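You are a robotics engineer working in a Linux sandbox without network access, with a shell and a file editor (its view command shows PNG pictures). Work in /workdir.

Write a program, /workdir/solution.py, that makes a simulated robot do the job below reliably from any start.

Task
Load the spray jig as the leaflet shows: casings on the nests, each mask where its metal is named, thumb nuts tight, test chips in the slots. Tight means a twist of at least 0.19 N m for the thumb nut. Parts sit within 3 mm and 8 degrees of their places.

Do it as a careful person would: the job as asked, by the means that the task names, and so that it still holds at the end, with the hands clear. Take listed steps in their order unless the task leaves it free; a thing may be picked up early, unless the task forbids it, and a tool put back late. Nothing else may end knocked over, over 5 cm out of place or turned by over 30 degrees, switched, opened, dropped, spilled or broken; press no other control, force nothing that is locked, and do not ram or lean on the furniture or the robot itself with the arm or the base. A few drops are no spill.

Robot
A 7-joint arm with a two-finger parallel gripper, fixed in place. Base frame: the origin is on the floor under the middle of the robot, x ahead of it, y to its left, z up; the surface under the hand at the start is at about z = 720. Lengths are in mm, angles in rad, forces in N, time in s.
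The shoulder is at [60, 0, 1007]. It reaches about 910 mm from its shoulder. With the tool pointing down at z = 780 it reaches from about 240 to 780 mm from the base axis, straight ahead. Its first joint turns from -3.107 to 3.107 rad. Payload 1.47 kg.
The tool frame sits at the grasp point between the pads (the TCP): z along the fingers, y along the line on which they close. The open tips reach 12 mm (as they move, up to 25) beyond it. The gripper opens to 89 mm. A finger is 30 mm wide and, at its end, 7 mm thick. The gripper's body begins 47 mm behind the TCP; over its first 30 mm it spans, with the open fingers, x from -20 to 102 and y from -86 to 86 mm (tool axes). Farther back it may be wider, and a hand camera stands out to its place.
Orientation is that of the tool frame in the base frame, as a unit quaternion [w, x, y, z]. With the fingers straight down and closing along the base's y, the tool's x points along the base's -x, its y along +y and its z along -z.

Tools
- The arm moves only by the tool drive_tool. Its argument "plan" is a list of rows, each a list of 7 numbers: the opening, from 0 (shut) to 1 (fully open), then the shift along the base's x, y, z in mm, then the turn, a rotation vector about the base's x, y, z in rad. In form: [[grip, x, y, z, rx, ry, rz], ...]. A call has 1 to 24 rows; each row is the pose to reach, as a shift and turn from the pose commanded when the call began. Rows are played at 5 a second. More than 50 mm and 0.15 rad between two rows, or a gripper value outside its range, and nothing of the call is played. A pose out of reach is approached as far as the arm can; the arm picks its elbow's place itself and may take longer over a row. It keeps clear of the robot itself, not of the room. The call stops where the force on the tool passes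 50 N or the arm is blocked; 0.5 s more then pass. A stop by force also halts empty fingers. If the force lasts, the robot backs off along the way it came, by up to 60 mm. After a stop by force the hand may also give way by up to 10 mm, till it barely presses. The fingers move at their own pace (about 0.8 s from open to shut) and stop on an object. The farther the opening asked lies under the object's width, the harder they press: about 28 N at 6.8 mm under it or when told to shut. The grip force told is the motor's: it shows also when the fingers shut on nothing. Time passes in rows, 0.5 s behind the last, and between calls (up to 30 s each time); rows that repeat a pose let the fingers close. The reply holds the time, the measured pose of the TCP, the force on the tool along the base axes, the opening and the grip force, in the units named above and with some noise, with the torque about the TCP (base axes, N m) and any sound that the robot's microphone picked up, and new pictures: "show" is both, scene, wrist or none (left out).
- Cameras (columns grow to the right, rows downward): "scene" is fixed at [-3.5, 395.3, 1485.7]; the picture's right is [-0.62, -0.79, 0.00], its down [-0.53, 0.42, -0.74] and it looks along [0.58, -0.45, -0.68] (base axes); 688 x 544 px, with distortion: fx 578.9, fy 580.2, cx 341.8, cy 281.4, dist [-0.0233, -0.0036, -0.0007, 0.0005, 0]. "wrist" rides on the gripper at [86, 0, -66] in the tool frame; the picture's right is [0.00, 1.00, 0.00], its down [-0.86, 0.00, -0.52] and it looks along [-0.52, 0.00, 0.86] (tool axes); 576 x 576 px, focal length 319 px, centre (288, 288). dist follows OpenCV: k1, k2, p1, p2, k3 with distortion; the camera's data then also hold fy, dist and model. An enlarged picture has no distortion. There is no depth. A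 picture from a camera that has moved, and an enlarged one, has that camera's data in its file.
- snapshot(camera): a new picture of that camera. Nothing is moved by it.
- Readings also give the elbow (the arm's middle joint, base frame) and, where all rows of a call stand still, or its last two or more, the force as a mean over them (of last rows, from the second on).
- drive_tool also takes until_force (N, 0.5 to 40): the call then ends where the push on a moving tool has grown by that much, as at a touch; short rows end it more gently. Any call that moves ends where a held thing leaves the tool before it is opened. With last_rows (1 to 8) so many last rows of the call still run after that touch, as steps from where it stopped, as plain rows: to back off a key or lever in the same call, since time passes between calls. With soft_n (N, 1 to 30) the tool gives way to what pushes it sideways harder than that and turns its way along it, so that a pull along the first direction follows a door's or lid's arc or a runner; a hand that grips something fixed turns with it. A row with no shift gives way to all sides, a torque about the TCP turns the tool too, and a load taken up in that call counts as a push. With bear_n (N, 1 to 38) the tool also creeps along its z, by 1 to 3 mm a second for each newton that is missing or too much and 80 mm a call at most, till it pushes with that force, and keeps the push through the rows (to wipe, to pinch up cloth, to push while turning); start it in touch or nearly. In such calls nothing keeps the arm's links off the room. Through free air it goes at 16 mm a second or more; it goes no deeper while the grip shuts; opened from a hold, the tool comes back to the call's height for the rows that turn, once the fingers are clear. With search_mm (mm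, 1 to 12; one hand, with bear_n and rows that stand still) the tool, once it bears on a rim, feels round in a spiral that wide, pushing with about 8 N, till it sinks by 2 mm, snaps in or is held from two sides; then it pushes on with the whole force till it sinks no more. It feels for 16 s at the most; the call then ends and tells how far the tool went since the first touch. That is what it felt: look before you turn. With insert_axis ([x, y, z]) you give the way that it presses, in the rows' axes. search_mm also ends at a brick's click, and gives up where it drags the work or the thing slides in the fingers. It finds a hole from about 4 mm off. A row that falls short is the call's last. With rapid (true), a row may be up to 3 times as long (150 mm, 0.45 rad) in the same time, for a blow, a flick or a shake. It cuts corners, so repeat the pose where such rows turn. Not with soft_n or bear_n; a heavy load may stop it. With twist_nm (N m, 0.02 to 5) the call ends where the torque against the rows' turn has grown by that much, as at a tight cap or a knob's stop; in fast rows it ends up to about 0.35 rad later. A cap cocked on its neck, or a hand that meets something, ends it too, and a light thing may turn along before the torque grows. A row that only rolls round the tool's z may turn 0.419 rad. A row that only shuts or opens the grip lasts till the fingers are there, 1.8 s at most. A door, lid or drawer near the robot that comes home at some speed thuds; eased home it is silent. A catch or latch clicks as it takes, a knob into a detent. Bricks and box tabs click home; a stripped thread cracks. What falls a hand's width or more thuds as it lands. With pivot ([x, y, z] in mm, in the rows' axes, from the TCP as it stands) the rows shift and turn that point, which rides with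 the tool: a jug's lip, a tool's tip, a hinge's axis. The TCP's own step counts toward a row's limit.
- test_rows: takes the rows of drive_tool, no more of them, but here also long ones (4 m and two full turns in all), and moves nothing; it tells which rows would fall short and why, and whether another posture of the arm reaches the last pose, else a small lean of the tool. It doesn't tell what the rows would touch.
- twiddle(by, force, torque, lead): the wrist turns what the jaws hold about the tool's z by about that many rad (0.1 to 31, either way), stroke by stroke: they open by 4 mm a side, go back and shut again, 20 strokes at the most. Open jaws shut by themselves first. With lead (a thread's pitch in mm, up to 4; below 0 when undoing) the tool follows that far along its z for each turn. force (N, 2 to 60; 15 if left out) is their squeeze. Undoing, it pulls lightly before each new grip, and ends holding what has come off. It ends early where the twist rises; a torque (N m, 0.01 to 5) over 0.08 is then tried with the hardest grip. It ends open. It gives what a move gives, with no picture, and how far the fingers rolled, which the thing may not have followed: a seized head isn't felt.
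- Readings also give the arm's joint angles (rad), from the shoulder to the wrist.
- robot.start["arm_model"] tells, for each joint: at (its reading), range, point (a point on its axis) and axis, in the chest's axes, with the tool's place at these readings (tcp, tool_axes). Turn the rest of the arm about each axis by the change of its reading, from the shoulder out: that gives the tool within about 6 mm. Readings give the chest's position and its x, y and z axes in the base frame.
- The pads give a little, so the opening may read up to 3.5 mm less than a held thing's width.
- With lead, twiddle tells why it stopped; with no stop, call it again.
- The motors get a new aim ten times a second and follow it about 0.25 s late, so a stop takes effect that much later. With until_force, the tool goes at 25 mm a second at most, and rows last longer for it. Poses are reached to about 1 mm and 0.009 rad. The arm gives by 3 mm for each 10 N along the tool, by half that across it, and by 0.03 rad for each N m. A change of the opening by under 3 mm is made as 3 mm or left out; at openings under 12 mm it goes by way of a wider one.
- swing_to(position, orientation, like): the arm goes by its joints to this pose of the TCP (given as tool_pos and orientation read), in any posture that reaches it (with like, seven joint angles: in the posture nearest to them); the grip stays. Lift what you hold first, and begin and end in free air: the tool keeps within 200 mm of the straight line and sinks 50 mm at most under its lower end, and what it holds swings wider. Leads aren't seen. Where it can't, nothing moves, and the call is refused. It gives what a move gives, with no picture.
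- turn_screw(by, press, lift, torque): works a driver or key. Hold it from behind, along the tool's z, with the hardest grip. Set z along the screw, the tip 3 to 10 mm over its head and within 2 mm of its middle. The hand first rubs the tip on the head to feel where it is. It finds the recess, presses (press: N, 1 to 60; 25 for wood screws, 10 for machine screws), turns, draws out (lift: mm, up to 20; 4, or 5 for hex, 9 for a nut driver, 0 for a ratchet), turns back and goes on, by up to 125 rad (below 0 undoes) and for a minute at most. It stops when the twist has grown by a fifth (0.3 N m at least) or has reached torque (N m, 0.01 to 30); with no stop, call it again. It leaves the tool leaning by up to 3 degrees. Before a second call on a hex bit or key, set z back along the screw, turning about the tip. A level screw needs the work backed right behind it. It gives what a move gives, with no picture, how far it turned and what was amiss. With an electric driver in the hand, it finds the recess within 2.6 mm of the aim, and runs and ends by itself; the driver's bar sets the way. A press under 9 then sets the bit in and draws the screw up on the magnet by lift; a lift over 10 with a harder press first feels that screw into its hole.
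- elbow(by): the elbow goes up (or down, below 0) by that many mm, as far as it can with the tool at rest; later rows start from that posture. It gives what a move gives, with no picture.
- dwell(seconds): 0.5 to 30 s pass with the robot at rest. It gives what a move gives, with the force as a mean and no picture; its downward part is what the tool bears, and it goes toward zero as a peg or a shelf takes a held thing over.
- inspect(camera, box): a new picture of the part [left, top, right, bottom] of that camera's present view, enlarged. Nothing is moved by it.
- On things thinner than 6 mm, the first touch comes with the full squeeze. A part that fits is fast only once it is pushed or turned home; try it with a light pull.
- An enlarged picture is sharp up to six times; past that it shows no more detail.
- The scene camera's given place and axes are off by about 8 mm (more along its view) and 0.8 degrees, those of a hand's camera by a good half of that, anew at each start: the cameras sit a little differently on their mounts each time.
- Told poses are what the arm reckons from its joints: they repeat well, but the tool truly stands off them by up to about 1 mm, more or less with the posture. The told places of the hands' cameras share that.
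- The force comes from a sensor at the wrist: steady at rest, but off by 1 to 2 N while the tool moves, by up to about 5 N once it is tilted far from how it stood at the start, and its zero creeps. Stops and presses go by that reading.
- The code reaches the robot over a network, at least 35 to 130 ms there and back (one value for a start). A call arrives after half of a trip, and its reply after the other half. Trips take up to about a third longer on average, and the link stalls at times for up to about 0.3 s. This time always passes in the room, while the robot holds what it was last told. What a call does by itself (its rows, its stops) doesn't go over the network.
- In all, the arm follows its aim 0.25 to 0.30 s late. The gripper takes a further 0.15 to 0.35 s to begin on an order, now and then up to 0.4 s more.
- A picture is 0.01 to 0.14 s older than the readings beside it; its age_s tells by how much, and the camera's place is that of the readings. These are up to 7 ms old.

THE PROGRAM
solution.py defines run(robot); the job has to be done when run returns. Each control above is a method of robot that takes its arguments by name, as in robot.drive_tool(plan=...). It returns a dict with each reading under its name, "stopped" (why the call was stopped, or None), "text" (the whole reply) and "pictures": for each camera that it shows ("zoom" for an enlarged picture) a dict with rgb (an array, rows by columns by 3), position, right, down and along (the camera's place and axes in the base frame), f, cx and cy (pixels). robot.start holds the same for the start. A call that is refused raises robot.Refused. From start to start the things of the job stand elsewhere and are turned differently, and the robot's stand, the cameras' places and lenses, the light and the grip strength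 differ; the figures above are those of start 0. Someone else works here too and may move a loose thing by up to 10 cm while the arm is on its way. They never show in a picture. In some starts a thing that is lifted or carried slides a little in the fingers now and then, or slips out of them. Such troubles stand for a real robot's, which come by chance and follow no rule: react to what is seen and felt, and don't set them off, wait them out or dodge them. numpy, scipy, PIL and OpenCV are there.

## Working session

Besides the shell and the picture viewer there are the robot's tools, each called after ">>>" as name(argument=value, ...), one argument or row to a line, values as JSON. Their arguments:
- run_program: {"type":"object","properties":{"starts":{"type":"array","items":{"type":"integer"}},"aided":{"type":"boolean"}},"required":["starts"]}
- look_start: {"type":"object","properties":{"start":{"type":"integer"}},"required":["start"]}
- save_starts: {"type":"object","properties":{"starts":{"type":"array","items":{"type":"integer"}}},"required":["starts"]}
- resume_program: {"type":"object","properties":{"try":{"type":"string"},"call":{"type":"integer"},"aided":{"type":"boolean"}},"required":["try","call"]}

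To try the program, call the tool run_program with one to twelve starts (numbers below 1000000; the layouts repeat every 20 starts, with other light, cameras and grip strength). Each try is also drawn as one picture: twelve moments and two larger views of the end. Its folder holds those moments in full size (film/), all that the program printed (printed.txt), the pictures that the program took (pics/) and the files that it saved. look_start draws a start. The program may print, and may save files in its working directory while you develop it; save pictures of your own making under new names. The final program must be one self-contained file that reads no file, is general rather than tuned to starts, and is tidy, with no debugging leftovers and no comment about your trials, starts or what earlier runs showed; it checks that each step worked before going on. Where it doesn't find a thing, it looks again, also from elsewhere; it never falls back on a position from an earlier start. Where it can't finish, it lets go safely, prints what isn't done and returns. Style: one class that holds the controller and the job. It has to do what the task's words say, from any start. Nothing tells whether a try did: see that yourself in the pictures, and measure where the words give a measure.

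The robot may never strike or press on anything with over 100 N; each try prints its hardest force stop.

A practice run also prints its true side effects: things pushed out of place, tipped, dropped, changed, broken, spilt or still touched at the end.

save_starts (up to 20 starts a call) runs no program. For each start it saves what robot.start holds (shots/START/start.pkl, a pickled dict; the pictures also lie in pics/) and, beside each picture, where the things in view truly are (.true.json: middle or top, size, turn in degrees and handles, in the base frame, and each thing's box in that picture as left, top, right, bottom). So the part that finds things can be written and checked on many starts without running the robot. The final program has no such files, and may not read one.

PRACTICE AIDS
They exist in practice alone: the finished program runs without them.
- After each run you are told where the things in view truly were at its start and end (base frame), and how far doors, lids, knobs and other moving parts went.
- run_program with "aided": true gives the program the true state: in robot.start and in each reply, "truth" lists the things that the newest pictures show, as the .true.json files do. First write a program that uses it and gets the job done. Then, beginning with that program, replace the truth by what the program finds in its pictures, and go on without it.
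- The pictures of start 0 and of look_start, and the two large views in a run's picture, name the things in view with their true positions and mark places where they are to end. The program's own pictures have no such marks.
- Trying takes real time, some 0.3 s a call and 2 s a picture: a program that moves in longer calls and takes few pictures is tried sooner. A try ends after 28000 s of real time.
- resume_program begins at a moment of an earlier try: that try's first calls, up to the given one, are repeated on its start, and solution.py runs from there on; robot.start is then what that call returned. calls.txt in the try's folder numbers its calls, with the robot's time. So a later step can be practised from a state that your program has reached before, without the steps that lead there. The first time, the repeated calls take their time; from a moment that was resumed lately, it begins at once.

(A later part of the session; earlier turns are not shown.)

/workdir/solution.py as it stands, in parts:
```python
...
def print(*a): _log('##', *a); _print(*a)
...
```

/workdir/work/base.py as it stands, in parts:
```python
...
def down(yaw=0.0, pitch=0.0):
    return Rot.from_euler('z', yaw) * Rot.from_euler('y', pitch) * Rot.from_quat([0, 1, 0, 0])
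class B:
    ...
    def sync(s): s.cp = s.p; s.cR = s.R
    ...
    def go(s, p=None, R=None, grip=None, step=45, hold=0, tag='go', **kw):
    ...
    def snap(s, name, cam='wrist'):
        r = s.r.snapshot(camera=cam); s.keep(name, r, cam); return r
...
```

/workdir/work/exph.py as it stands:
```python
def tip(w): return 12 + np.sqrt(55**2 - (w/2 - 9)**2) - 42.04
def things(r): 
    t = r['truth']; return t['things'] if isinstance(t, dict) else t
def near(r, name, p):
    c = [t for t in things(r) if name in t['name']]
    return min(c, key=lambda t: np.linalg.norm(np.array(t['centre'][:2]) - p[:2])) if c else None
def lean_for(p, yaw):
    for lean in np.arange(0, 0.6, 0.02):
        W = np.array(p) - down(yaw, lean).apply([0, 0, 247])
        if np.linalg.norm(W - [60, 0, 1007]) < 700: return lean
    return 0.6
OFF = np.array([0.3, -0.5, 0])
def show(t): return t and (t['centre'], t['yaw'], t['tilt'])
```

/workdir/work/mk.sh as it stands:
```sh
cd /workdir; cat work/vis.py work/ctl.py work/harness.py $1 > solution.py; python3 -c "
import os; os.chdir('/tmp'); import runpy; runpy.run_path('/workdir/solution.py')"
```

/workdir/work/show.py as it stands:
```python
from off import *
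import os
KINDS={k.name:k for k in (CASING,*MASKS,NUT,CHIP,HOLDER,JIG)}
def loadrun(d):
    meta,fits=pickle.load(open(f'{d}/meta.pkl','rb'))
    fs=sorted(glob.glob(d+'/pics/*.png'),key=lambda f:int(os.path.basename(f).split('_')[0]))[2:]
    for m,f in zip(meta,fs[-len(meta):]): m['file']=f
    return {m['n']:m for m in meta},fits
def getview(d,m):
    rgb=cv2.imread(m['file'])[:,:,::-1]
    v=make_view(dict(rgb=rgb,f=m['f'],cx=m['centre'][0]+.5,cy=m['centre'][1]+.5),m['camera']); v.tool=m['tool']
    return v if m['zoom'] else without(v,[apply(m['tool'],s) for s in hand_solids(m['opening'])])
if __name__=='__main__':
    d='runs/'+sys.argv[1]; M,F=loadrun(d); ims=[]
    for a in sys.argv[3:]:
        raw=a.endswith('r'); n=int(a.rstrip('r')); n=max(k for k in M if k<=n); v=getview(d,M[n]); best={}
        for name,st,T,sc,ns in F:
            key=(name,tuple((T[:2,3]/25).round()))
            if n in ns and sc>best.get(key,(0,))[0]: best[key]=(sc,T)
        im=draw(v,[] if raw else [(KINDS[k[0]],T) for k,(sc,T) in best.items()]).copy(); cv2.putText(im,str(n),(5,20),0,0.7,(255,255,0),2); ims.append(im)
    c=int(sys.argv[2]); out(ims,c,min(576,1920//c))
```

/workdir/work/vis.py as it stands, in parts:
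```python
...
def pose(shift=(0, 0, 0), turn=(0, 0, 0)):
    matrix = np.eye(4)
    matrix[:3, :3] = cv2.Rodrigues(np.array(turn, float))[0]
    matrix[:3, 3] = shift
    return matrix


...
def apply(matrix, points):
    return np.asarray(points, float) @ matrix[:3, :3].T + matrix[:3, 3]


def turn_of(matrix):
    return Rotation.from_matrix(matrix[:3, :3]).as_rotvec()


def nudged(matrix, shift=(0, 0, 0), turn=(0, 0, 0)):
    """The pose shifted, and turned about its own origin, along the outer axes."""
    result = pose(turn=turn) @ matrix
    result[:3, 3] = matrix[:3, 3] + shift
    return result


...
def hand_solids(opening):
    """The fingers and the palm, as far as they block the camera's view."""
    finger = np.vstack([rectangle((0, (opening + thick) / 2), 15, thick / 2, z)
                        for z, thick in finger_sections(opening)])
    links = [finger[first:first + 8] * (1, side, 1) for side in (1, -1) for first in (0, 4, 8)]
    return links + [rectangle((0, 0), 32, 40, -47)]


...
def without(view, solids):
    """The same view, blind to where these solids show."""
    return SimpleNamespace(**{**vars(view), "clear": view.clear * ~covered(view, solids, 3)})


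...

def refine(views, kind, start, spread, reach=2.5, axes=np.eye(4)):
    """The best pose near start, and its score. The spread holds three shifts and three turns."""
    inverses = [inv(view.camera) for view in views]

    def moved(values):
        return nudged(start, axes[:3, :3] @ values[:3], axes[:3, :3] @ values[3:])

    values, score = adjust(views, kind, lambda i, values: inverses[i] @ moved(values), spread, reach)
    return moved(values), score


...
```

```bash
cd /workdir; for s in 1 10 6; do echo == $s; awk '/plan thumb nut/{f=1} /plan test chip/{f=0} f' runs/018_start$s/log.txt | grep -v "twist\|tighten False\|^@\|plan\|see_again" | cut -c1-130 | grep "catch\|see_in\|pick\|##\|STOP\|sound\|identify\|feel_to.*True" | head -32; done
```

```text
== 1
320/234 pick op 24.0 27.6 err [-0.47  0.    0.02  0.09 -0.14 -0.24]
328/242 see_in_hand [-1.19 -0.04  0.42  0.78 -1.9   1.72] [0.97 0.97 0.97 0.97 0.97]
333/246 feel_to [ 0.37  0.14  1.49 -0.19  0.19 -0.19] [0.0, -0.1, 0.2] True
339/249 feel_to [-1.1   1.7  -6.4   0.21  0.28  0.09] [-1.7, 1.6, 0.7] True
339/249 catch_thread True [  -0.59    0.16   18.99  142.28 -107.23    0.71] [-1.7, 1.6, 0.7]
## Trying again: the fingers met something beside the thumb nut
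356/260 identify thumb nut [ 630. -190.  737.] [ 629.7 -190.7  773.7   -2.2   -0.6   -9.1] [0.9  0.9  0.9  0.9  0.89 0.89 0.89 0.8
1075/876 pick op 24.0 27.1 err [ 0.06  0.   -0.28 -0.22  0.05  0.  ]
1084/884 see_in_hand [-1.32 -0.01  0.58  0.75 -0.28  1.98] [0.98 0.97 0.97 0.97 0.97]
1088/888 feel_to [-0.78 -0.03  1.03 -0.01 -0.03  0.06] [0.5, -0.4, -0.2] True
1094/891 catch_thread True [   0.34   -0.43   19.45  143.22 -108.28    0.  ] [4.7, -1.9, -4.0]
## Trying again: the fingers met something beside the thumb nut
1112/902 identify thumb nut [ 629. -105.  737.] [ 629.9 -105.4  773.3    0.5   -0.    69.2] [0.93 0.71 0.71 0.69 0.69 0.68 0.68 0.
## Trying again: the thumb nut did not screw down
1965/1669 identify thumb nut [ 630. -106.  737.] [ 629.2 -105.3  767.7   -0.5    0.9  -15.6] [0.96 0.96 0.96 0.96 0.96 0.96 0.96 0
2523/2259 pick op 24.0 27.1 err [-0.04  0.   -0.48  0.15  0.05 -0.35]
2534/2267 see_in_hand [-1.51 -0.01  1.01  0.02 -0.82  0.33] [0.97 0.97 0.97 0.97 0.97]
2538/2271 feel_to [-0.38  0.35  1.2  -0.03  0.17 -0.07] [0.6, -0.4, -1.5] True
2544/2274 catch_thread True [  0.85   0.24  19.87 152.29 -95.33   1.27] [6.4, -0.4, -3.7]
## Trying again: the thumb nut did not screw down
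3395/3049 identify thumb nut [631. -20. 737.] [632.  -21.  767.4   0.5  -1.4 152.8] [0.89 0.88 0.88 0.88 0.88 0.88 0.88 0.88]
== 10
334/239 pick op 26.0 22.5 err [0.17 0.   0.23 0.03 0.11 0.07]
342/247 see_in_hand [-0.44  0.33  0.16 -0.   -0.48  3.07] [0.97 0.98 0.97 0.97 0.97]
348/251 feel_to [-0.32 -0.2   1.97  0.04  0.11 -0.02] [-0.1, -0.4, 0.3] True
354/254 catch_thread True [  -0.15    0.15   21.57  144.84 -106.29    0.54] [4.9, -2.2, -3.2]
## Trying again: the fingers met something beside the thumb nut
372/265 identify thumb nut [ 629. -191.  737.] [ 629.3 -191.4  773.3   -0.1   -0.2    2.1] [0.9 0.9 0.9 0.9 0.9 0.9 0.9 0.9]
## Trying again: the thumb nut did not screw down
1308/1104 identify thumb nut [ 630. -191.  737.] [ 628.7 -191.3  767.9   -0.9    0.5  -12.9] [0.88 0.88 0.87 0.87 0.87 0.87 0.87 0
1406/1194 pick op 23.9 21.9 err [ 0.19  0.    0.43 -0.27 -0.18 -0.01]
1416/1202 see_in_hand [-1.76  0.38  0.58 -0.83 -1.36 -1.92] [0.97 0.96 0.96 0.97 0.96]
1420/1206 feel_to [-1.57  0.51  1.26  0.27  0.45 -0.09] [-2.8, 0.4, 0.4] True
1426/1209 feel_to [ 0.    0.   -5.   -0.02  0.16  0.07] [1.2, 0.9, 0.9] True
1426/1209 catch_thread True [  -0.19    1.04   21.62  139.08 -113.88    2.88] [1.2, 0.9, 0.9]
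## Trying again: the thumb nut did not screw down
2351/2044 identify thumb nut [ 630. -106.  737.] [ 630.3 -105.3  768.    -0.5    0.2  -10.8] [0.96 0.96 0.95 0.95 0.95 0.95 0.95 0
2776/2473 pick op 24.4 21.8 err [-0.06  0.    0.13 -0.04 -0.23 -0.2 ]
2786/2481 see_in_hand [-1.06  0.37  0.7  -1.33 -0.65  0.19] [0.97 0.97 0.97 0.97 0.97]
2792/2485 feel_to [-0.1  -0.37  2.03 -0.17  0.18  0.14] [0.7, -0.5, 0.9] True
2798/2488 feel_to [-1.    2.7  -5.    0.39  0.43  0.16] [-1.0, 1.5, 1.2] True
2798/2488 catch_thread True [  -1.21    1.85   22.19 -151.17   95.74   -2.12] [-1.0, 1.5, 1.2]
## Trying again: the thumb nut did not screw down
3662/3244 identify thumb nut [633. -21. 737.] [ 633.9  -20.5  767.6    0.1   -0.2 -146.8] [0.91 0.91 0.91 0.91 0.91 0.91 0.91 0.9 
== 6
333/253 pick op 24.1 22.3 err [-0.35  0.    0.79 -0.07 -0.22  0.04]
342/261 see_in_hand [-0.06 -0.48  0.45 -0.65 -0.94  1.22] [0.98 0.98 0.98 0.98 0.97]
353/268 catch_thread True [  -1.15   -0.59   22.52 -142.09  110.46   -2.52] [-0.5, -0.9, -0.3]
## Trying again: the thumb nut did not screw down
1218/1078 identify thumb nut [ 629. -191.  737.] [ 628.7 -191.7  768.2   -0.2    0.7  -28.4] [0.85 0.85 0.85 0.85 0.85 0.85 0.85 0
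1718/1618 pick op 24.1 22.0 err [-0.49  0.    0.09  0.   -0.    0.09]
1727/1626 see_in_hand [-1.2  -0.47  0.71 -0.48 -0.59 -0.32] [0.97 0.98 0.98 0.97 0.98]
1732/1630 feel_to [-0.11  0.43  1.32  0.25  0.3  -0.07] [-1.0, 0.9, 0.5] True
1738/1633 catch_thread True [   0.4    -0.79   20.34 -139.12  114.2    -1.44] [5.0, -1.7, -2.9]
## Trying again: the fingers met something beside the thumb nut
1755/1644 identify thumb nut [ 630. -106.  737.] [ 630.5 -104.3  776.3  -81.9   56.5 -172.8] [0.69 0.69 0.69 0.68 0.68 0.68 0.68 0
1772/1653 pick op 26.0 27.5 err [-0.22  0.   -0.27 -0.44 -0.14  0.01]
STOP [627.4, -124.1, 809.8] [-0.1, 0.2, -0.1] stopped in row 3: the held thing left the tool; the commanded pose is now the measur
## Trying again: the thumb nut slipped out of the fingers
1787/1663 identify thumb nut [ 631. -104.  737.] [ 628.4 -106.1  774.3   -0.     0.4   74. ] [0.9  0.89 0.89 0.89 0.89 0.75 0.72 0
1808/1677 pick op 24.8 21.8 err [-0.06  0.   -0.19  0.24  0.16 -0.18]
## Trying again: the arm fell short of a pose
STOP [629.3, -106.0, 815.4] [-0.5, 0.3, -0.1] stopped in row 2: the held thing left the tool; the commanded pose is now the measur
## Trying again: the thumb nut slipped out of the fingers
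1825/1688 identify thumb nut [ 629. -106.  737.] [ 627.3 -106.   773.8   -0.2    0.2 -150.1] [0.91 0.9  0.9  0.69 0.69 0.68 0.67 0
## Trying again: the thumb nut did not screw down
2673/2479 identify thumb nut [ 627. -105.  737.] [ 626.8 -106.4  767.8   -0.     0.4  -11.6] [0.9  0.9  0.9  0.9  0.9  0.9  0.89 0
2872/2683 pick op 25.2 22.0 err [-0.16  0.    0.29 -0.19 -0.17 -0.  ]
2882/2691 see_in_hand [-1.17 -0.4   0.9   1.05 -0.69 -1.81] [0.99 0.99 0.99 0.99 0.99]
2886/2695 feel_to [ 0.35 -0.12  2.07  0.2   0.11  0.03] [0.8, 0.5, 0.1] True
2893/2698 feel_to [-0.1  0.  -5.   0.   0.  -0. ] [0.4, -0.1, 1.0] True
2893/2698 catch_thread True [   0.56   -1.21   22.49  148.56 -100.03    0.93] [0.4, -0.1, 1.0]
```

```bash
cd /workdir; for s in 1 11; do echo == $s; awk '/plan test chip/{f=1} f' runs/018_start$s/log.txt | grep -v "^@" | cut -c1-170 | head -52; done
```

```text
== 1
3455/3099 plan test chip [510.9 229.8 750.2   0.    0.   90. ] -> [ 622.7 -243.1  759.2    0.     0.    -2.4] w 24 cost -0.95 in [ 0.   0.  28.9] head/lean [(0.0, -0.0), 
3458/3101 see_again [ 0.01 -0.35  0.    0.    0.    0.22] [0.98 0.98]
3462/3104 feel_to [-0.27 -0.17  0.38  0.   -0.   -0.02] [2.2, -0.6, -1.7] False
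3464/3105 pick op 24.0 23.3 err [-0.33  0.    0.28 -0.   -0.   -0.02]
3475/3113 see_in_hand [ 0.47  0.52 -1.46  1.82 -2.62  1.54] [0.97 0.87 0.98 0.91 0.92]
3475/3114 follow [-0.87 -0.03  0.21  0.    0.   -0.02] [0.72]
3480/3117 feel_to [ 0.27 -0.31  4.08 -0.02 -0.09 -0.3 ] [2.5, -1.1, -1.4] True
3483/3120 sits True [ 0.19 -0.17  0.23 -3.94  0.26  0.58] [0.93]
3483/3120 plan test chip [510.5 279.6 750.2   0.    0.   90.3] -> [633.5  31.  759.4   0.    0.  177.6] w 24 cost -0.75 in [ 0.   0.  28.9] head/lean [(0.0, -0.0), (1.53,
3488/3123 see_again [ 0.56  0.15  0.    0.    0.   -0.72] [0.97 0.97]
3492/3126 feel_to [-0.3  -0.12  0.08 -0.   -0.11  0.11] [2.3, -0.5, -1.7] False
3494/3127 pick op 24.0 22.5 err [ 0.14  0.    0.18 -0.   -0.11  0.11]
3504/3135 see_in_hand [ 0.64  0.45 -1.7   2.06 -2.45  0.86] [0.98 0.89 0.85 0.97 0.89]
3504/3136 follow [1.3  0.39 0.05 0.   0.   0.04] [0.74]
3510/3139 feel_to [ 0.33  0.38  4.1  -0.25  0.02 -0.2 ] [2.6, -0.5, -0.6] True
3512/3142 sits True [ 0.21  0.09  0.02  4.51  0.19 -0.04] [1.]
3516/3144 follow [-0.26 -0.33 -0.24  0.    0.   -0.01] [0.97]
3516/3144 sits True [-0.53  1.48  0.02 -1.12  0.52 -0.05] [0.98]
3516/3144 sits True [-0.13 -1.42  0.06  1.11  0.64  0.45] [0.99]
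3516/3144 sits True [ 0.07 -0.41 -0.48 -2.7  -0.38 -1.61] [0.87]
3516/3144 sits True [ 0.24  0.03 -0.26 -0.27 -0.38 -1.08] [0.95]
3516/3144 sits True [ 0.14  0.5  -0.62  1.59 -0.86 -0.71] [0.91]
3516/3144 check_jig
## The jig is loaded.
cpu 46
== 11
2817/2336 plan test chip [509.9 230.  749.7   0.    0.   89.8] -> [ 624.7 -242.8  759.     0.     0.    -2. ] w 24 cost -0.97 in [ 0.   0.  28.9] head/lean [(-0.0, -0.0),
2821/2338 see_again [0.47 0.23 0.   0.   0.   0.19] [0.97 0.97]
2825/2341 feel_to [ 0.11 -0.51  0.56 -0.    0.23 -0.02] [-1.4, 2.6, -0.6] False
2827/2342 pick op 23.9 27.6 err [ 0.31  0.    0.36 -0.11  0.23 -0.02]
2839/2350 see_in_hand [ 2.78  0.47 -3.63  1.81 -4.05  2.01] [0.94 0.88 0.94 0.86 0.81]
2839/2351 follow [-0.05  0.71  0.02  0.    0.   -0.14] [0.72]
2842/2353 feel_to [ 0.58 -0.47  1.19 -0.19 -0.06 -0.1 ] [-1.9, 2.5, -0.2] True
2843/2354 feel_to [ 0.68  0.23 20.49 -0.11 -0.14 -0.1 ] [-1.7, 2.9, -0.1] True
2844/2356 see_in_hand [ 0.15  0.01 -0.14 -0.01 -0.14 -0.06] [0.94 0.94 0.94 0.95 0.94]
2844/2357 follow [ 0.27 -0.44  0.14  0.    0.   -0.07] [0.73]
2849/2360 feel_to [-0.03 -1.24 10.81 -0.22 -0.22 -0.29] [0.0, 0.1, -1.1] True
2850/2362 see_in_hand [ 0.01 -0.   -0.01  0.01  0.    0.02] [0.94 0.94 0.94 0.93 0.94]
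2850/2363 follow [ 0.    0.59 -0.05  0.    0.    0.04] [0.71]
2854/2366 feel_to [ 0.06  0.46 20.58  0.44  0.12  0.43] [-1.7, 2.7, 0.0] True
2855/2368 see_in_hand [ 0.02 -0.   -0.    0.01  0.04  0.27] [0.94 0.94 0.94 0.94 0.95]
2855/2369 follow [-0.22 -0.26 -0.07  0.    0.   -0.04] [0.71]
2860/2372 feel_to [ 0.51 -0.79 11.35 -0.26  0.24 -0.44] [-0.7, 1.9, -1.2] True
2861/2374 see_in_hand [-0.03  0.    0.01  0.   -0.04 -0.27] [0.94 0.94 0.94 0.94 0.95]
2861/2375 follow [-0.25  0.08  0.14  0.    0.    0.11] [0.69]
2865/2378 feel_to [ 0.28  0.05 20.31  0.04 -0.14  0.21] [-1.9, 2.6, 0.0] True
2866/2380 see_in_hand [-0.07 -0.01  0.07  0.03  0.05  0.03] [0.94 0.93 0.94 0.93 0.95]
2866/2381 follow [ 0.15 -0.17  0.08  0.    0.   -0.07] [0.71]
2868/2383 feel_to [-0.11  0.1   1.05 -0.01 -0.17  0.26] [-1.4, 2.3, -0.5] True
2870/2384 feel_to [-0.21  0.1  20.25 -0.01 -0.17  0.26] [-1.8, 2.7, -0.3] True
2871/2386 see_in_hand [ 0.07  0.01 -0.06 -0.04 -0.04 -0.05] [0.94 0.94 0.94 0.94 0.95]
2871/2387 follow [ 0.37 -0.06 -0.07  0.    0.   -0.1 ] [0.75]
2873/2389 feel_to [ 0.54  0.28  1.19 -0.21  0.26 -0.09] [-1.6, 2.6, -0.7] True
2875/2390 feel_to [ 0.74  0.08 20.29 -0.29  0.34 -0.09] [-1.9, 2.7, -0.2] True
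2876/2392 see_in_hand [-0.   -0.   -0.    0.01  0.    0.01] [0.94 0.94 0.94 0.94 0.93]
2876/2393 follow [-0.03 -0.21  0.02  0.    0.    0.06] [0.73]
2880/2396 feel_to [-0.15  0.4   9.48  0.42 -0.57 -0.47] [-0.2, 3.0, -2.1] True
2882/2398 see_in_hand [-0.08 -0.01  0.08  0.03  0.02  0.04] [0.94 0.94 0.94 0.94 0.94]
2882/2399 follow [ 0.05  0.29  0.1   0.    0.   -0.06] [0.68]
2886/2402 feel_to [-0.67 -0.8  19.49 -0.15  0.3   0.02] [-1.8, 2.1, -0.4] True
2887/2404 see_in_hand [-0.01  0.    0.01 -0.    0.   -0.01] [0.94 0.94 0.93 0.94 0.94]
2887/2405 follow [ 0.1  -0.3  -0.07  0.    0.    0.02] [0.72]
2889/2407 feel_to [ 0.67  0.68  1.46  0.08 -0.26  0.02] [-1.3, 2.7, 0.3] True
2891/2408 feel_to [ 0.37  0.58 20.66  0.08 -0.1   0.01] [-1.9, 2.8, 0.4] True
## Trying again: the test chip does not go into its place
2898/2413 feel_to [ 0.15 -0.2  21.   -0.   -0.12  0.  ] [-1.4, 2.1, -0.3] True
2900/2415 set_aside [ 589.9 -311.   751.     0.1   -0.3   -2.2]
2912/2424 identify test chip [ 590. -311.  737.] [ 589.8 -288.3  730.3  -93.8   -3.9   -0.3] [0.98 0.98 0.98 0.98 0.98 0.98 0.97 0.97]
2919/2426 follow [-0.35  0.02 -0.45  0.    0.    0.19] [0.97]
2919/2426 sits True [-0.15  0.44 -0.14  1.   -0.57 -0.24] [0.93]
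2919/2426 sits True [-0.12 -0.14 -0.03 -1.5  -0.35  1.41] [0.91]
2919/2426 sits True [-0.04  0.13  0.07 -0.4  -0.49 -1.35] [0.95]
2919/2426 check_jig
2919/2426 plan test chip [ 589.8 -288.3  730.3  -93.8   -3.9   -0.3] -> [634.4  31.7 758.7 180.    0.   -2. ] w 24 cost 4.15 in [ 2.9 -0.  31.7] head/lean [(-1.58, -0.64)
2927/2430 see_again [ 0.07  0.49  0.   -0.   -0.   -0.49] [0.94 0.94]
2931/2433 feel_to [ 0.08 -0.15  0.99 -0.02 -0.03 -0.14] [-2.5, 2.6, 0.9] False
2932/2434 pick op 23.9 23.8 err [-0.27  0.    1.78  0.2  -0.03 -0.2 ]
2943/2442 see_in_hand [-0.57 -0.18 -0.49  0.08 -2.89  0.39] [0.98 0.38 0.91 0.98 0.89]
```

```bash
cd /workdir; grep -m4 twiddle runs/018_start10/log.txt | cut -c1-250; grep see_in_hand runs/018_start1/log.txt | head -9 | cut -c1-100;  grep see_in_hand runs/018_start11/log.txt | head -9 | cut -c1-100; python3 work/show.py 018_start11 3 2350 2350r 251 2442 2442r 2351
```

```text
449/272 twiddle [629.6, -191.8, 794.1] 18.85 7 [0.0, -0.2, 0.4] q7 2.84 op 38.7 None
512/274 twiddle [630.1, -191.8, 794.4] 15.708 6 [0.1, -0.4, 0.4] q7 2.822 op 38.7 None
539/276 twiddle [629.3, -191.3, 794.0] 2.601 3 [0.4, -0.4, 1.0] q7 1.593 op 38.7 the twist at the wrist rose to the torque asked for
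666/412 twiddle [629.6, -190.8, 794.1] 0.017 2 [0.3, -0.2, 0.4] q7 1.278 op 38.5 the twist at the wrist rose to the torque asked for
69/40 see_in_hand [-0.22  0.46 -0.63 -0.59 -0.41  0.75] [0.97 0.97 0.97 0.97 0.97]
99/63 see_in_hand [ 0.28 -0.19 -0.49  0.46 -1.18 -0.1 ] [1.   0.92 1.   1.   1.  ]
126/84 see_in_hand [ 0.27 -0.2  -0.48 -0.53 -1.41  0.01] [0.99 0.99 0.99 0.99 0.99]
155/106 see_in_hand [ 0.06 -0.16  0.04  0.61 -1.79  0.06] [0.99 0.99 0.99 0.99 0.99]
184/129 see_in_hand [-0.23 -0.18 -0.91 -1.53 -1.91  0.22] [0.99 0.82 0.99 0.9  0.99]
212/150 see_in_hand [ 0.56  0.59 -0.72  0.61 -1.13  0.01] [0.98 0.98 0.84 0.98 0.98]
237/172 see_in_hand [-0.34  0.22  0.11 -0.02 -0.09  0.01] [1.   1.   0.42 1.   0.63]
268/195 see_in_hand [ 0.12  0.18 -0.2   0.02 -0.13 -0.09] [1.   0.77 0.71 1.   0.71]
299/218 see_in_hand [ 0.21  0.18  0.07 -0.03 -0.21 -0.24] [1.   1.   1.   0.39 1.  ]
104/43 see_in_hand [-0.01 -0.33 -0.65 -1.05 -0.87  0.03] [1. 1. 1. 1. 1.]
133/65 see_in_hand [-0.93  0.31  0.33  0.13 -1.22 -0.91] [1. 1. 1. 1. 1.]
162/88 see_in_hand [-0.18 -0.31 -0.75 -0.29 -1.38  0.75] [1. 1. 1. 1. 1.]
192/111 see_in_hand [-0.14 -0.31 -0.47 -0.89 -1.24  0.02] [1.   0.99 1.   0.99 1.  ]
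221/134 see_in_hand [-0.02  0.27 -0.4  -0.68 -1.33 -0.23] [0.99 0.99 0.99 0.99 0.99]
250/155 see_in_hand [-0.03 -0.37 -0.42 -0.93 -0.82 -0.47] [0.99 0.99 0.99 0.99 0.99]
277/178 see_in_hand [-0.72 -0.01  0.27  0.04  0.05 -0.12] [1.   1.   1.   1.   0.33]
308/201 see_in_hand [-0.03 -0.04 -0.03 -0.17  0.14 -0.02] [1.   0.71 1.   1.   0.67]
339/224 see_in_hand [-0.24 -0.05  0.46 -0.22  0.02 -0.01] [1.   0.99 0.99 1.   1.  ]
```

View /workdir/work/v.png

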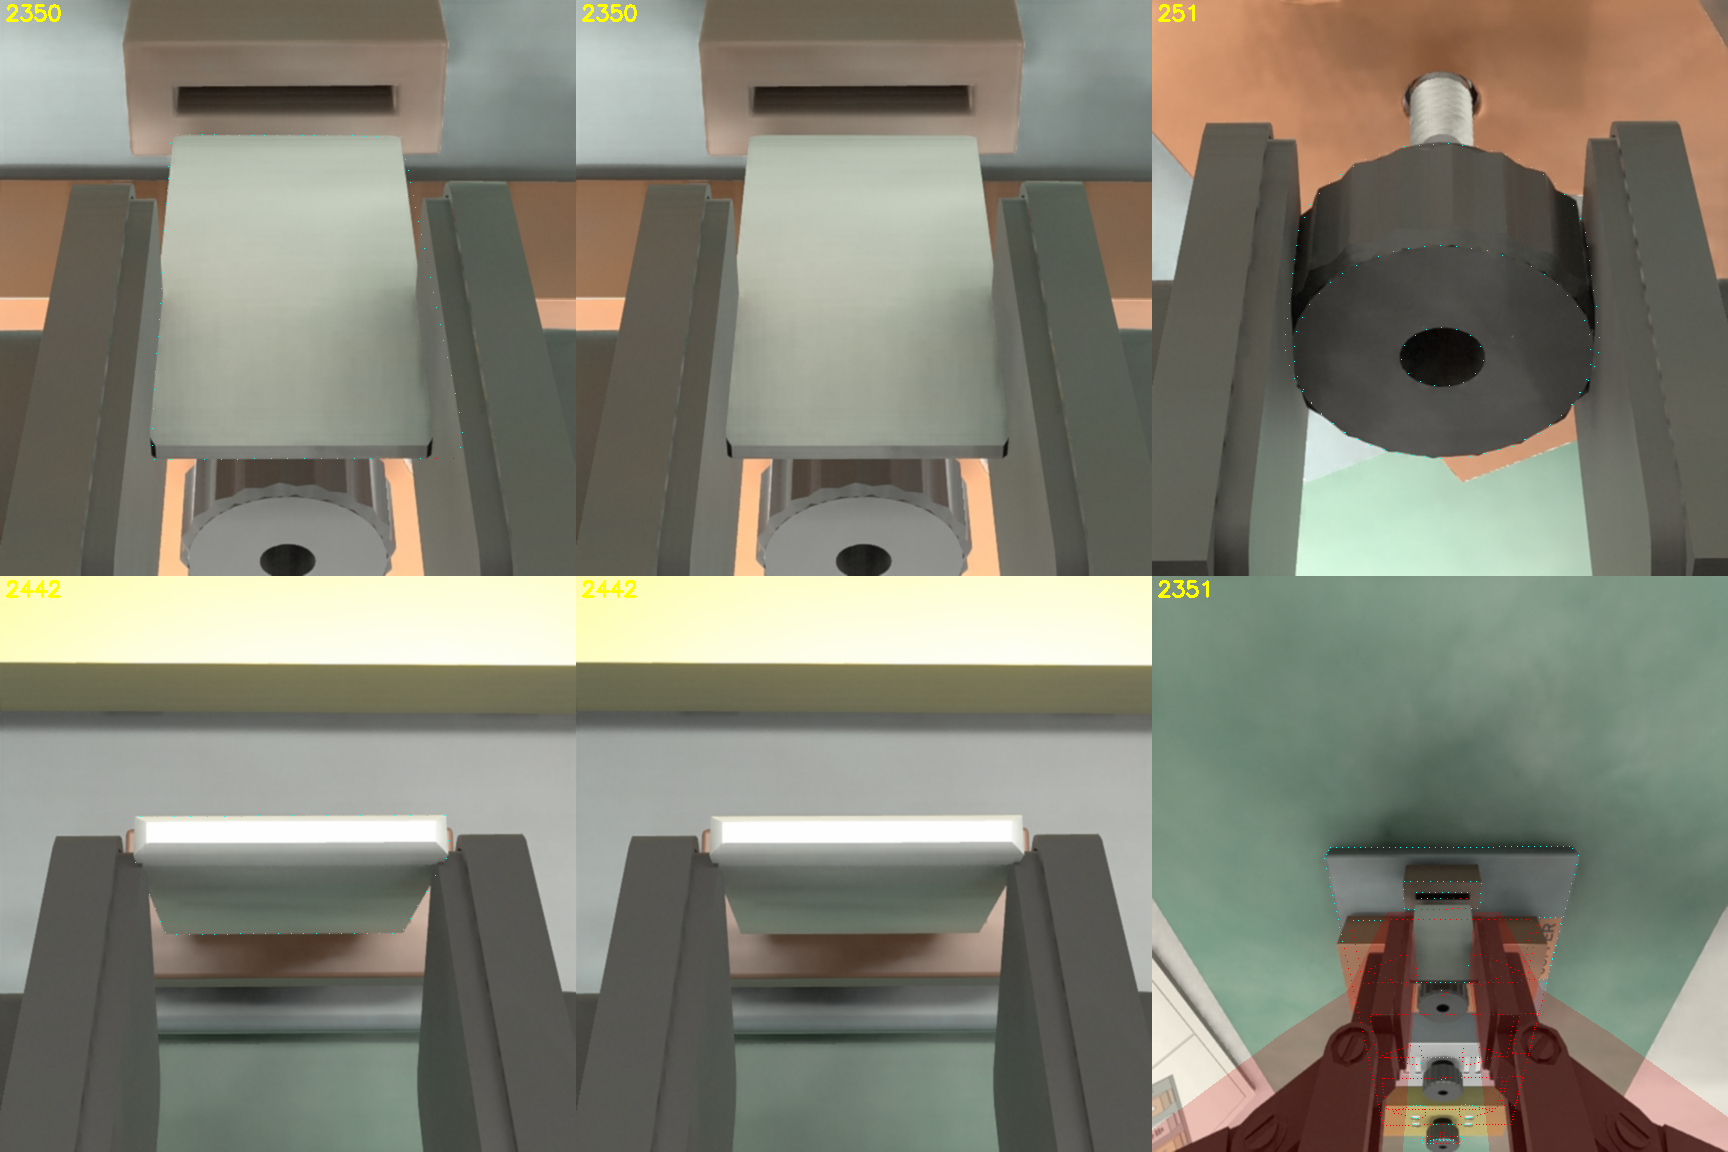

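```bash
cd /workdir; awk '/plan test chip/{f=1} f' runs/018_start6/log.txt | grep -v "^@\|sits\|follow\|check_jig" | awk '/does not go/{g=1} g' | cut -c1-215 | head -30; echo; awk '/plan test chip/{f=1} f' runs/018_start10/log.txt | grep -v "^@\|sits\|follow\|check_jig" | awk '/does not go/{g=1} g' | cut -c1-215 | head -18
```

```text
## Trying again: the test chip does not go into its place
3786/3538 feel_to [ 0.49  0.1  19.6   0.   -0.    0.  ] [-0.7, -0.2, 1.7] True
3789/3540 set_aside [ 594.8 -310.5  749.8   -0.3   -0.1   -3.5]
3801/3549 identify test chip [ 595. -311.  737.] [ 594.3 -289.2  727.7   89.7    9.8   -2. ] [0.91 0.9  0.9  0.89 0.89 0.88 0.88 0.87]
3828/3556 push_clear [ 571.6 -297.4  728.7   89.7    9.8   -2. ] [ 600.8 -287.9  753.6  179.9   -0.1  -70.9]
## Trying again: the test chip had to be pushed clear to be gripped
3841/3565 identify test chip [ 572. -297.  737.] [ 594.3 -289.5  728.3  -91.1   -0.7  178.2] [0.96 0.96 0.96 0.96 0.95 0.95 0.95 0.95]
3848/3567 plan test chip [ 594.3 -289.5  728.3  -91.1   -0.7  178.2] -> [ 594.3 -310.9  728.6  -90.    -0.  -150. ] w 24 cost 18.37 in [12.   0.  24.1] head/lean [(-1.6, -0.0), (-1.05, 0.02)]
3856/3570 see_again [ 0.23  1.95  0.   -0.    0.   -0.14] [0.79 0.79]
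3860/3573 feel_to [ 0.59  0.43  1.4  -0.1  -0.17 -0.01] [-0.6, 0.3, 3.0] False
3861/3574 pick op 24.1 22.4 err [-0.44  0.   -0.49 -0.41 -0.01 -0.01]
STOP [587.5, -299.9, 771.3] [-0.1, -0.5, 1.0] stopped in row 6: the held thing left the tool; the commanded pose is now the measured one
## Trying again: the test chip slipped out of the fingers
3878/3585 identify test chip [ 594. -310.  737.] [ 593.1 -314.6  729.5   89.1   -6.7   27.5] [0.93 0.93 0.93 0.93 0.93 0.93 0.92 0.92]
3884/3587 plan test chip [ 593.1 -314.6  729.5   89.1   -6.7   27.5] -> [ 594.3 -310.9  728.6   90.     0.    30. ] w 24 cost 19.45 in [-12.    0.   25.1] head/lean [(-1.09, -0.0), (-1.05, -0.02)]
3891/3590 see_again [ 0.84  0.26  0.   -0.    0.   -0.22] [0.85 0.85]
3895/3593 feel_to [ 0.03 -0.36  1.53 -0.03 -0.07  0.08] [-1.1, -0.7, 3.5] False
## Trying again: the fingers did not close on the test chip
3911/3604 identify test chip [ 594. -314.  737.] [ 597.7 -312.7  729.2   88.6   -5.8   27.6] [0.97 0.97 0.97 0.97 0.97 0.97 0.97 0.72]
3917/3606 plan test chip [ 597.7 -312.7  729.2   88.6   -5.8   27.6] -> [ 594.3 -310.9  728.6   90.    -0.    60. ] w 24 cost 19.57 in [-12.    0.   25.2] head/lean [(-1.09, -0.0), (-0.52, -0.03)]
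3923/3609 see_again [ 0.18  0.61  0.    0.   -0.   -0.65] [0.88 0.88]
3928/3612 feel_to [ 0.3  -0.02  1.59  0.05 -0.09 -0.07] [-1.6, 0.7, 3.8] False
## Trying again: the fingers did not close on the test chip
3944/3623 identify test chip [ 598. -312.  737.] [ 601.3 -311.1  729.4   90.1   -6.4   25.6] [0.92 0.92 0.92 0.92 0.92 0.92 0.72 0.72]
3950/3625 plan test chip [ 601.3 -311.1  729.4   90.1   -6.4   25.6] -> [ 594.3 -310.9  728.6   90.     0.    30. ] w 24 cost 19.63 in [12.   0.  24.9] head/lean [(-1.12, -0.0), (-1.05, 0.0)]
3957/3628 see_again [-0.27  0.99  0.   -0.    0.   -0.3 ] [0.84 0.84]
3961/3631 feel_to [0.16 0.39 1.85 0.05 0.06 0.09] [-1.0, 1.4, 3.7] False
## Trying again: the fingers did not close on the test chip
3977/3642 identify test chip [ 601. -310.  737.] [ 617.2 -257.4  746.6 -176.2  -25.7   -9.9] [0.72 0.72 0.69 0.66 0.66 0.66 0.65 0.64]
3984/3644 plan test chip [ 617.2 -257.4  746.6 -176.2  -25.7   -9.9] -> [ 617.9 -245.5  760.   180.     0.    -3.2] w 24 cost 3.57 in [ 1.1 -0.  39.8] head/lean [(-1.74, -0.14), (-1.63, -0.09)]

## Trying again: the test chip does not go into its place
4064/3655 feel_to [ 0.37  0.01 19.96  0.02 -0.02  0.  ] [0.0, 0.0, 1.5] True
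4066/3657 set_aside [ 589.9 -311.4  750.4    0.    -0.1   -3.1]
4078/3666 identify test chip [ 590. -311.  737.] [ 591.6 -289.8  730.3  -92.6    4.    -4.8] [0.98 0.98 0.98 0.98 0.98 0.98 0.98 0.97]
4085/3668 plan test chip [ 591.6 -289.8  730.3  -92.6    4.    -4.8] -> [637.3  31.9 759.5 180.    0.   -3. ] w 24 cost 4.55 in [-1.4  0.  31.9] head/lean [(-1.65, -0.48), (-1.62, 1.05)]
4093/3672 see_again [ 0.51 -0.31  0.   -0.   -0.   -0.08] [0.92 0.92]
4098/3675 feel_to [ 0.34 -0.29  2.38  0.03 -0.01  0.05] [-0.1, 0.3, 2.4] True
## Trying again: the fingers did not close on the test chip
4115/3686 identify test chip [ 592. -290.  737.] [ 586.8 -288.2  729.6   90.3    3.   172.6] [0.99 0.99 0.99 0.99 0.76 0.69 0.68 0.6 ]
4121/3688 plan test chip [ 586.8 -288.2  729.6   90.3    3.   172.6] -> [ 636.9   32.   759.4 -180.     0.   177.1] w 24 cost 5.00 in [-0.6 -0.  35.1] head/lean [(-1.7, -0.64), (-1.62, 0.93)]
4130/3692 see_again [ 0.05  2.58  0.   -0.    0.    0.05] [0.72 0.73]
4135/3695 feel_to [ 0.41 -0.33  2.35  0.22  0.09 -0.04] [0.3, 0.5, 2.1] True
4137/3696 pick op 23.9 27.7 err [-0.23  0.    0.23 -0.18 -0.22 -0.01]
4146/3702 see_in_hand [ 0.9   0.21 -0.83 -0.2   0.79  0.2 ] [0.99 0.81 0.6  0.91 0.53]
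4152/3706 feel_to [ 0.27  0.25  1.99 -0.18  0.1  -0.22] [0.1, -0.6, 1.7] True
4155/3709 plan test chip [510.2 278.6 750.3   0.    0.   90.2] -> [ 623.2 -242.9  759.7    0.     0.    -2.9] w 24 cost -0.88 in [ 0.   0.  28.9] head/lean [(0.0, -0.0), (-1.62, -0.0)]
4161/3712 see_again [ 1.21  0.38  0.    0.    0.   -0.25] [0.99 0.99]
4165/3715 feel_to [-0.45  0.16 -0.39 -0.11 -0.11 -0.  ] [0.2, 0.0, 1.2] False
```

```bash
cd /workdir; cat > work/exp10.py <<'E'
def run(robot):
    b = B(robot); b.quiet = True; b.grip = 36/89
    def st(tag):
        r = b.snap('a'); t = near(r, 'nut', b.p); j = [x for x in things(r) if x['name'] == 'spray jig']
        print(tag, 'yaw %.1f' % (b.R*down(0).inv()).as_euler('zyx',degrees=True)[0], 'F', b.last['contact_force'], 'T', b.last['ft_torque'][2], 'op', b.last['opening'], b.last['gripper_force'], (b.last.get('stopped') or '')[:18], 'nut', t['centre'][2], t['yaw'], 'jig', j and (j[0]['centre'][:2], j[0]['yaw']))
    b.go(R=Rot.from_euler('z', 1.4) * b.cR, hold=1); st('start')
    for tq in (0.12, 0.16, 0.2, 0.24, 0.24, 0.28, 0.28, 0.32, 0.36):
        b.go(grip=0.0, hold=2); st('shut')
        b.last = robot.drive_tool(plan=[[0, 0, 0, 0, 0, 0, -0.03 * (i + 1)] for i in range(20)], twist_nm=tq); b.sync(); st(tq)
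        b.go(grip=36/89, hold=2)
    st('end')
E
cat work/base.py work/exph.py work/exp10.py > solution.py
```

```text
(no output)
```

>>> resume_program(
  try="018_start10",
  call=276,
  aided=true,
)

```text
start 10: the program ran to its end; ended at 585 s after 48 calls; force stops 0; side effects: none; picture: runs/019_start10/film.png
truly, at the start (base frame, mm): white casing middle [725.0, 290.0, 735.0], turned -82.0 degrees; white casing middle [725.0, 220.0, 735.0], turned -100.0 degrees; white casing middle [655.0, 290.0, 735.0], turned -87.0 degrees; white casing middle [655.0, 220.0, 735.0], turned 82.0 degrees; white casing middle [585.0, 290.0, 735.0], turned 95.0 degrees; white casing middle [585.0, 220.0, 735.0], turned 86.0 degrees; brass spray mask middle [665.0, -402.0, 739.0], turned -88.0 degrees; steel spray mask middle [665.0, -487.0, 739.0], turned -92.0 degrees; copper spray mask middle [665.0, -317.0, 739.0], turned -89.0 degrees; test chip middle [510.0, 280.0, 751.0], turned -90.0 degrees; test chip middle [510.0, 230.0, 751.0], turned -90.0 degrees; thumb nut middle [540.0, -315.0, 736.0], turned -90.0 degrees; thumb nut middle [540.0, -377.0, 736.0], turned -90.0 degrees; thumb nut middle [540.0, -439.0, 736.0], turned -90.0 degrees; spray jig middle [625.0, -105.0, 747.0], turned -90.0 degrees; spray jig board middle [625.0, -95.0, 733.0], turned -90.0 degrees
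truly, at the end (base frame, mm): white casing middle [658.0, -105.0, 750.0], turned -90.0 degrees; white casing middle [658.0, -190.0, 750.0], turned -90.0 degrees; white casing middle [602.0, -20.0, 750.0], turned 90.0 degrees; white casing middle [603.0, -105.0, 750.0], turned 90.0 degrees; white casing middle [602.0, -190.0, 750.0], turned 90.0 degrees; brass spray mask middle [630.0, -20.0, 749.0], turned -90.0 degrees; steel spray mask middle [630.0, -105.0, 749.0], turned -90.0 degrees; copper spray mask middle [630.0, -190.0, 749.0], turned -91.0 degrees; test chip middle [510.0, 280.0, 751.0], turned -90.0 degrees; test chip middle [510.0, 230.0, 751.0], turned -90.0 degrees; thumb nut middle [630.0, -190.0, 768.0], turned -167.0 degrees; thumb nut middle [540.0, -377.0, 736.0], turned -90.0 degrees; thumb nut middle [540.0, -439.0, 736.0], turned -90.0 degrees; spray jig middle [625.0, -105.0, 747.0], turned -90.0 degrees; spray jig board middle [625.0, -95.0, 733.0], turned -90.0 degrees; leaflet middle [916.0, 18.0, 853.0], turned -88.0 degrees
start yaw 138.1 F [0.4, -0.3, 0.5] T 0.01 op 35.6 0.1  nut 768.0 -139.0 jig ([625.0, -105.0], -90.0)
shut yaw 138.1 F [-0.1, -0.6, 0.3] T 0.03 op 25.5 27.7  nut 768.0 -139.0 jig ([625.0, -105.0], -90.0)
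0.12 yaw 137.5 F [-0.5, 0.0, 1.0] T -0.13 op 25.5 28.2 stopped in row 2:  nut 768.0 -139.0 jig ([625.0, -105.0], -90.0)
shut yaw 137.7 F [0.5, -0.4, 0.4] T 0.0 op 25.5 27.8  nut 768.0 -139.0 jig ([625.0, -105.0], -90.0)
0.16 yaw 137.1 F [0.4, -0.2, 0.7] T -0.11 op 25.5 27.7 stopped in row 2:  nut 768.0 -140.0 jig ([625.0, -105.0], -90.0)
shut yaw 137.4 F [0.6, -0.2, 0.4] T 0.02 op 25.5 28.3  nut 768.0 -140.0 jig ([625.0, -105.0], -90.0)
0.2 yaw 136.0 F [-0.2, -0.3, 0.7] T -0.15 op 25.5 28.2 stopped in row 3:  nut 768.0 -142.0 jig ([625.0, -105.0], -90.0)
shut yaw 136.6 F [0.3, -0.3, 0.4] T 0.03 op 25.5 27.9  nut 768.0 -142.0 jig ([625.0, -105.0], -90.0)
0.24 yaw 133.3 F [1.1, -0.7, 0.4] T -0.14 op 25.5 28.2 stopped in row 3:  nut 768.0 -145.0 jig ([625.0, -105.0], -90.0)
shut yaw 133.8 F [0.6, -0.3, 0.5] T 0.05 op 25.5 27.8  nut 768.0 -145.0 jig ([625.0, -105.0], -90.0)
0.24 yaw 132.4 F [1.2, -0.6, 0.3] T -0.11 op 25.5 27.6 stopped in row 3:  nut 768.0 -148.0 jig ([625.0, -105.0], -90.0)
shut yaw 132.5 F [0.0, -0.4, 0.4] T 0.05 op 25.5 28.0  nut 768.0 -147.0 jig ([625.0, -105.0], -90.0)
0.28 yaw 128.4 F [0.1, 0.1, 0.6] T -0.03 op 25.5 28.1 stopped in row 3:  nut 768.0 -152.0 jig ([625.0, -105.0], -90.0)
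shut yaw 128.6 F [0.4, -0.3, 0.4] T 0.03 op 25.5 27.9  nut 768.0 -152.0 jig ([625.0, -105.0], -90.0)
0.28 yaw 127.2 F [0.8, -0.4, 0.4] T -0.13 op 25.5 28.1 stopped in row 3:  nut 768.0 -154.0 jig ([625.0, -105.0], -90.0)
shut yaw 127.4 F [-0.7, -0.3, 1.5] T -0.03 op 25.5 28.1  nut 768.0 -154.0 jig ([625.0, -105.0], -90.0)
0.32 yaw 123.7 F [0.0, -0.6, 0.3] T -0.04 op 25.5 27.6 stopped in row 3:  nut 768.0 -157.0 jig ([625.0, -105.0], -90.0)
shut yaw 124.1 F [1.6, -0.9, 0.0] T 0.1 op 25.2 27.7  nut 768.0 -157.0 jig ([625.0, -105.0], -90.0)
0.36 yaw 115.2 F [-0.3, -0.7, 1.5] T 0.07 op 25.2 27.9 stopped in row 7:  nut 768.0 -167.0 jig ([625.0, -105.0], -90.0)
end yaw 115.2 F [0.2, -0.7, 0.5] T 0.02 op 36.4 0.1  nut 768.0 -167.0 jig ([625.0, -105.0], -90.0)
```

```bash
cd /workdir; python3 - <<'E'
p='work/vis.py'; s=open(p).read()
def sub(a,b):
    global s
    assert s.count(a)==1,(s.count(a),a); s=s.replace(a,b)
sub('''def refine(views, kind, start, spread, reach=2.5, axes=np.eye(4)):
    """The best pose near start, and its score. The spread holds three shifts and three turns."""
    inverses = [inv(view.camera) for view in views]

    def moved(values):
        return nudged(start, axes[:3, :3] @ values[:3], axes[:3, :3] @ values[3:])
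''','''def refine(views, kind, start, spread, reach=2.5, axes=None):
    """The best pose near start, and its score. The spread holds three shifts along and three
    turns about the axes, which are the base's, through the thing, if none are given."""
    inverses = [inv(view.camera) for view in views]
    axes = pose(start[:3, 3]) if axes is None else axes
    within = inv(axes) @ start

    def moved(values):
        return axes @ pose(values[:3], values[3:]) @ within
''')
open(p,'w').write(s)
p='work/harness.py'; s=open(p).read()
sub("reach=2.5, axes=np.eye(4))","reach=2.5, axes=None)")
open(p,'w').write(s)
E
cat > work/t5.py <<'E'
from show import *
def dd(a,b,T): return np.r_[T[:3,:3].T@(b-a)[:3,3], np.degrees(T[:3,:3].T@turn_of(b@inv(a)))].round(1)
for st in (1,6,10,11):
    d=f'runs/018_start{st}'; M,F=loadrun(d); last=-99
    for n,m in M.items():
        if not m['zoom']: continue
        f=[x for x in F if n in x[4]]; new=n-last>14; last=n
        if not new or f[0][0] not in ('thumb nut','test chip'): continue
        kind=KINDS[f[0][0]]; ex=f[0][1]; v=getview(d,m); T=m['tool']
        vb=without(v,[apply(T,s) for s in hand_solids(m['opening']-2)])
        ax=T@pose((0,0,18)); res=[]
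        for vv,sp in ((v,(2,1,2,.03,.08,.05)),(vb,(2,1,2,.03,.08,.05)),(vb,(2,1,2,0,.08,0)),(vb,(0,1,2,0,.08,0))):
            r,sc=refine([vv],kind,ex,sp,2,ax); res.append('%s %.2f'%(dd(ex,r,T)[[0,1,2,4]],sc))
        print(st,n,kind.name[:7],' | '.join(res))
E
python3 work/t5.py
```

```text
1 242 thumb n [-1.2 -0.   0.4 -1.9] 0.97 | [-1.3  0.1  0.5 -1.8] 0.99 | [-1.3  0.1  0.5 -1.9] 0.99 | [-0.   0.2 -0.5 -0.9] 0.97
1 884 thumb n [-1.4 -0.   0.6 -0.3] 0.97 | [-1.5  0.1  0.8 -0.5] 0.99 | [-1.5  0.1  0.7 -0.4] 0.99 | [ 0.   0.2 -0.6  0.7] 0.95
1 2267 thumb n [-1.5 -0.   1.  -0.8] 0.97 | [-1.6  0.1  1.1 -0.8] 0.99 | [-1.7  0.1  1.2 -0.8] 0.99 | [ 0.   0.1 -0.3  0.6] 0.97
1 3113 test ch [ 0.5  0.5 -1.5 -2.6] 0.97 | [ 0.1  0.1 -1.  -2.3] 0.90 | [-0.   0.  -0.9 -2.3] 0.90 | [-0.4  0.  -0.6 -2. ] 0.90
1 3135 test ch [ 0.6  0.4 -1.7 -2.4] 0.98 | [ 0.3  0.1 -1.3 -2.2] 0.91 | [ 0.1 -0.1 -1.2 -2.1] 0.89 | [-0.3 -0.2 -0.7 -1.8] 0.89
6 261 thumb n [-0.1 -0.5  0.5 -0.9] 0.98 | [-0.2 -0.4  0.6 -1. ] 1.00 | [-0.3 -0.5  0.7 -1. ] 1.00 | [-0.1 -0.5  0.4 -0.8] 0.99
6 1626 thumb n [-1.2 -0.5  0.7 -0.6] 0.97 | [-1.1 -0.4  0.7 -0.4] 0.99 | [-1.2 -0.4  0.7 -0.5] 0.99 | [ 0.  -0.4 -0.2  0.4] 0.97
6 2691 thumb n [-1.2 -0.4  0.9 -0.7] 0.99 | [-1.8 -0.4  1.4 -1.2] 1.00 | [-1.9 -0.3  1.5 -1.2] 0.99 | [ 0.  -0.3 -0.   0.1] 0.96
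6 3475 test ch [ 2.2  0.1 -2.  -0.9] 0.93 | [-0.2 -0.4  0.4  1.1] 0.91 | [-0.2 -0.3  0.4  1.1] 0.92 | [ 0.2 -0.3  0.   0.8] 0.92
6 3804 test ch [-1.6 -0.6  1.4 -1.9] 0.90 | [-0.1 -0.7  0.  -1.2] 0.92 | [ 0.  -0.2 -0.1 -1.2] 0.82 | [-0.2 -0.5  0.1 -1.3] 0.84
10 247 thumb n [-0.5  0.3  0.2 -0.5] 0.97 | [-1.7  0.3  1.2 -1.4] 0.99 | [-1.7  0.3  1.2 -1.4] 0.99 | [-0.   0.3 -0.2 -0.2] 0.95
10 1202 thumb n [-1.7  0.4  0.6 -1.3] 0.97 | [-2.1  0.4  0.8 -1.7] 0.98 | [-2.2  0.3  1.  -1.6] 0.96 | [ 0.   0.2 -0.9  0.1] 0.93
10 2481 thumb n [-1.1  0.4  0.8 -0.7] 0.97 | [-1.4  0.4  1.  -0.8] 0.98 | [-1.6  0.3  1.1 -0.8] 0.97 | [ 0.   0.3 -0.2  0.4] 0.95
10 3592 test ch [ 1.1 -0.3 -2.5 -3.1] 0.96 | [ 0.2  0.1 -1.5 -2.4] 0.91 | [ 0.2  0.  -1.6 -2.4] 0.91 | [-0.4  0.  -1.  -2. ] 0.93
10 3702 test ch [ 0.9  0.2 -0.8  0.8] 0.99 | [ 1.5  0.3 -1.5  0.9] 1.00 | [ 1.6  0.2 -1.6  0.9] 1.00 | [ 0.2  0.3 -0.   0.7] 1.00
10 3724 test ch [-2.8  0.4  2.2  0.2] 0.90 | [ 0.7  0.1 -1.3 -2.3] 0.88 | [ 0.7 -0.  -1.4 -2.3] 0.88 | [-0.3  0.  -0.4 -1.6] 0.92
10 3814 test ch [-1.9  0.4  1.9 -4. ] 0.97 | [-2.8  0.4  2.8 -4.2] 0.98 | [-0.1  0.5  0.5 -2.3] 0.96 | [-0.6  0.5  1.1 -2.4] 0.96
11 251 thumb n [-1.3 -0.   0.2 -1.6] 0.97 | [-1.4 -0.1  0.3 -1.7] 0.99 | [-1.4 -0.1  0.4 -1.7] 0.99 | [-0.1 -0.1 -0.8 -0.7] 0.96
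11 930 thumb n [-2.5 -0.   1.6 -1.2] 0.98 | [-2.5 -0.   1.5 -1.2] 0.97 | [-2.6  0.1  1.6 -1.1] 0.97 | [ 0.   0.1 -0.5  0.5] 0.91
11 1834 thumb n [-1.6 -0.   1.  -2. ] 0.98 | [-1.5 -0.1  1.  -2.1] 1.00 | [-1.7  0.1  1.1 -2. ] 0.99 | [-0.1  0.1 -0.2 -0.9] 0.97
11 2350 test ch [ 2.7  0.5 -3.5 -4. ] 0.93 | [ 0.4 -0.  -1.3 -2.4] 0.89 | [ 0.4 -0.1 -1.3 -2.4] 0.89 | [-0.4 -0.  -0.5 -1.9] 0.92
11 2442 test ch [-0.6 -0.2 -0.5 -2.9] 0.98 | [ 0.  -0.2 -1.2 -2.8] 1.00 | [ 0.  -0.2 -1.1 -2.8] 1.00 | [-0.8 -0.1 -0.2 -2.9] 1.00
11 2465 test ch [-2.3 -0.1  1.6  0.1] 0.93 | [ 0.9 -0.3 -1.5 -2.2] 0.88 | [ 1.3 -0.6 -1.9 -2.4] 0.90 | [-0.3 -0.4 -0.4 -1.3] 0.88
```

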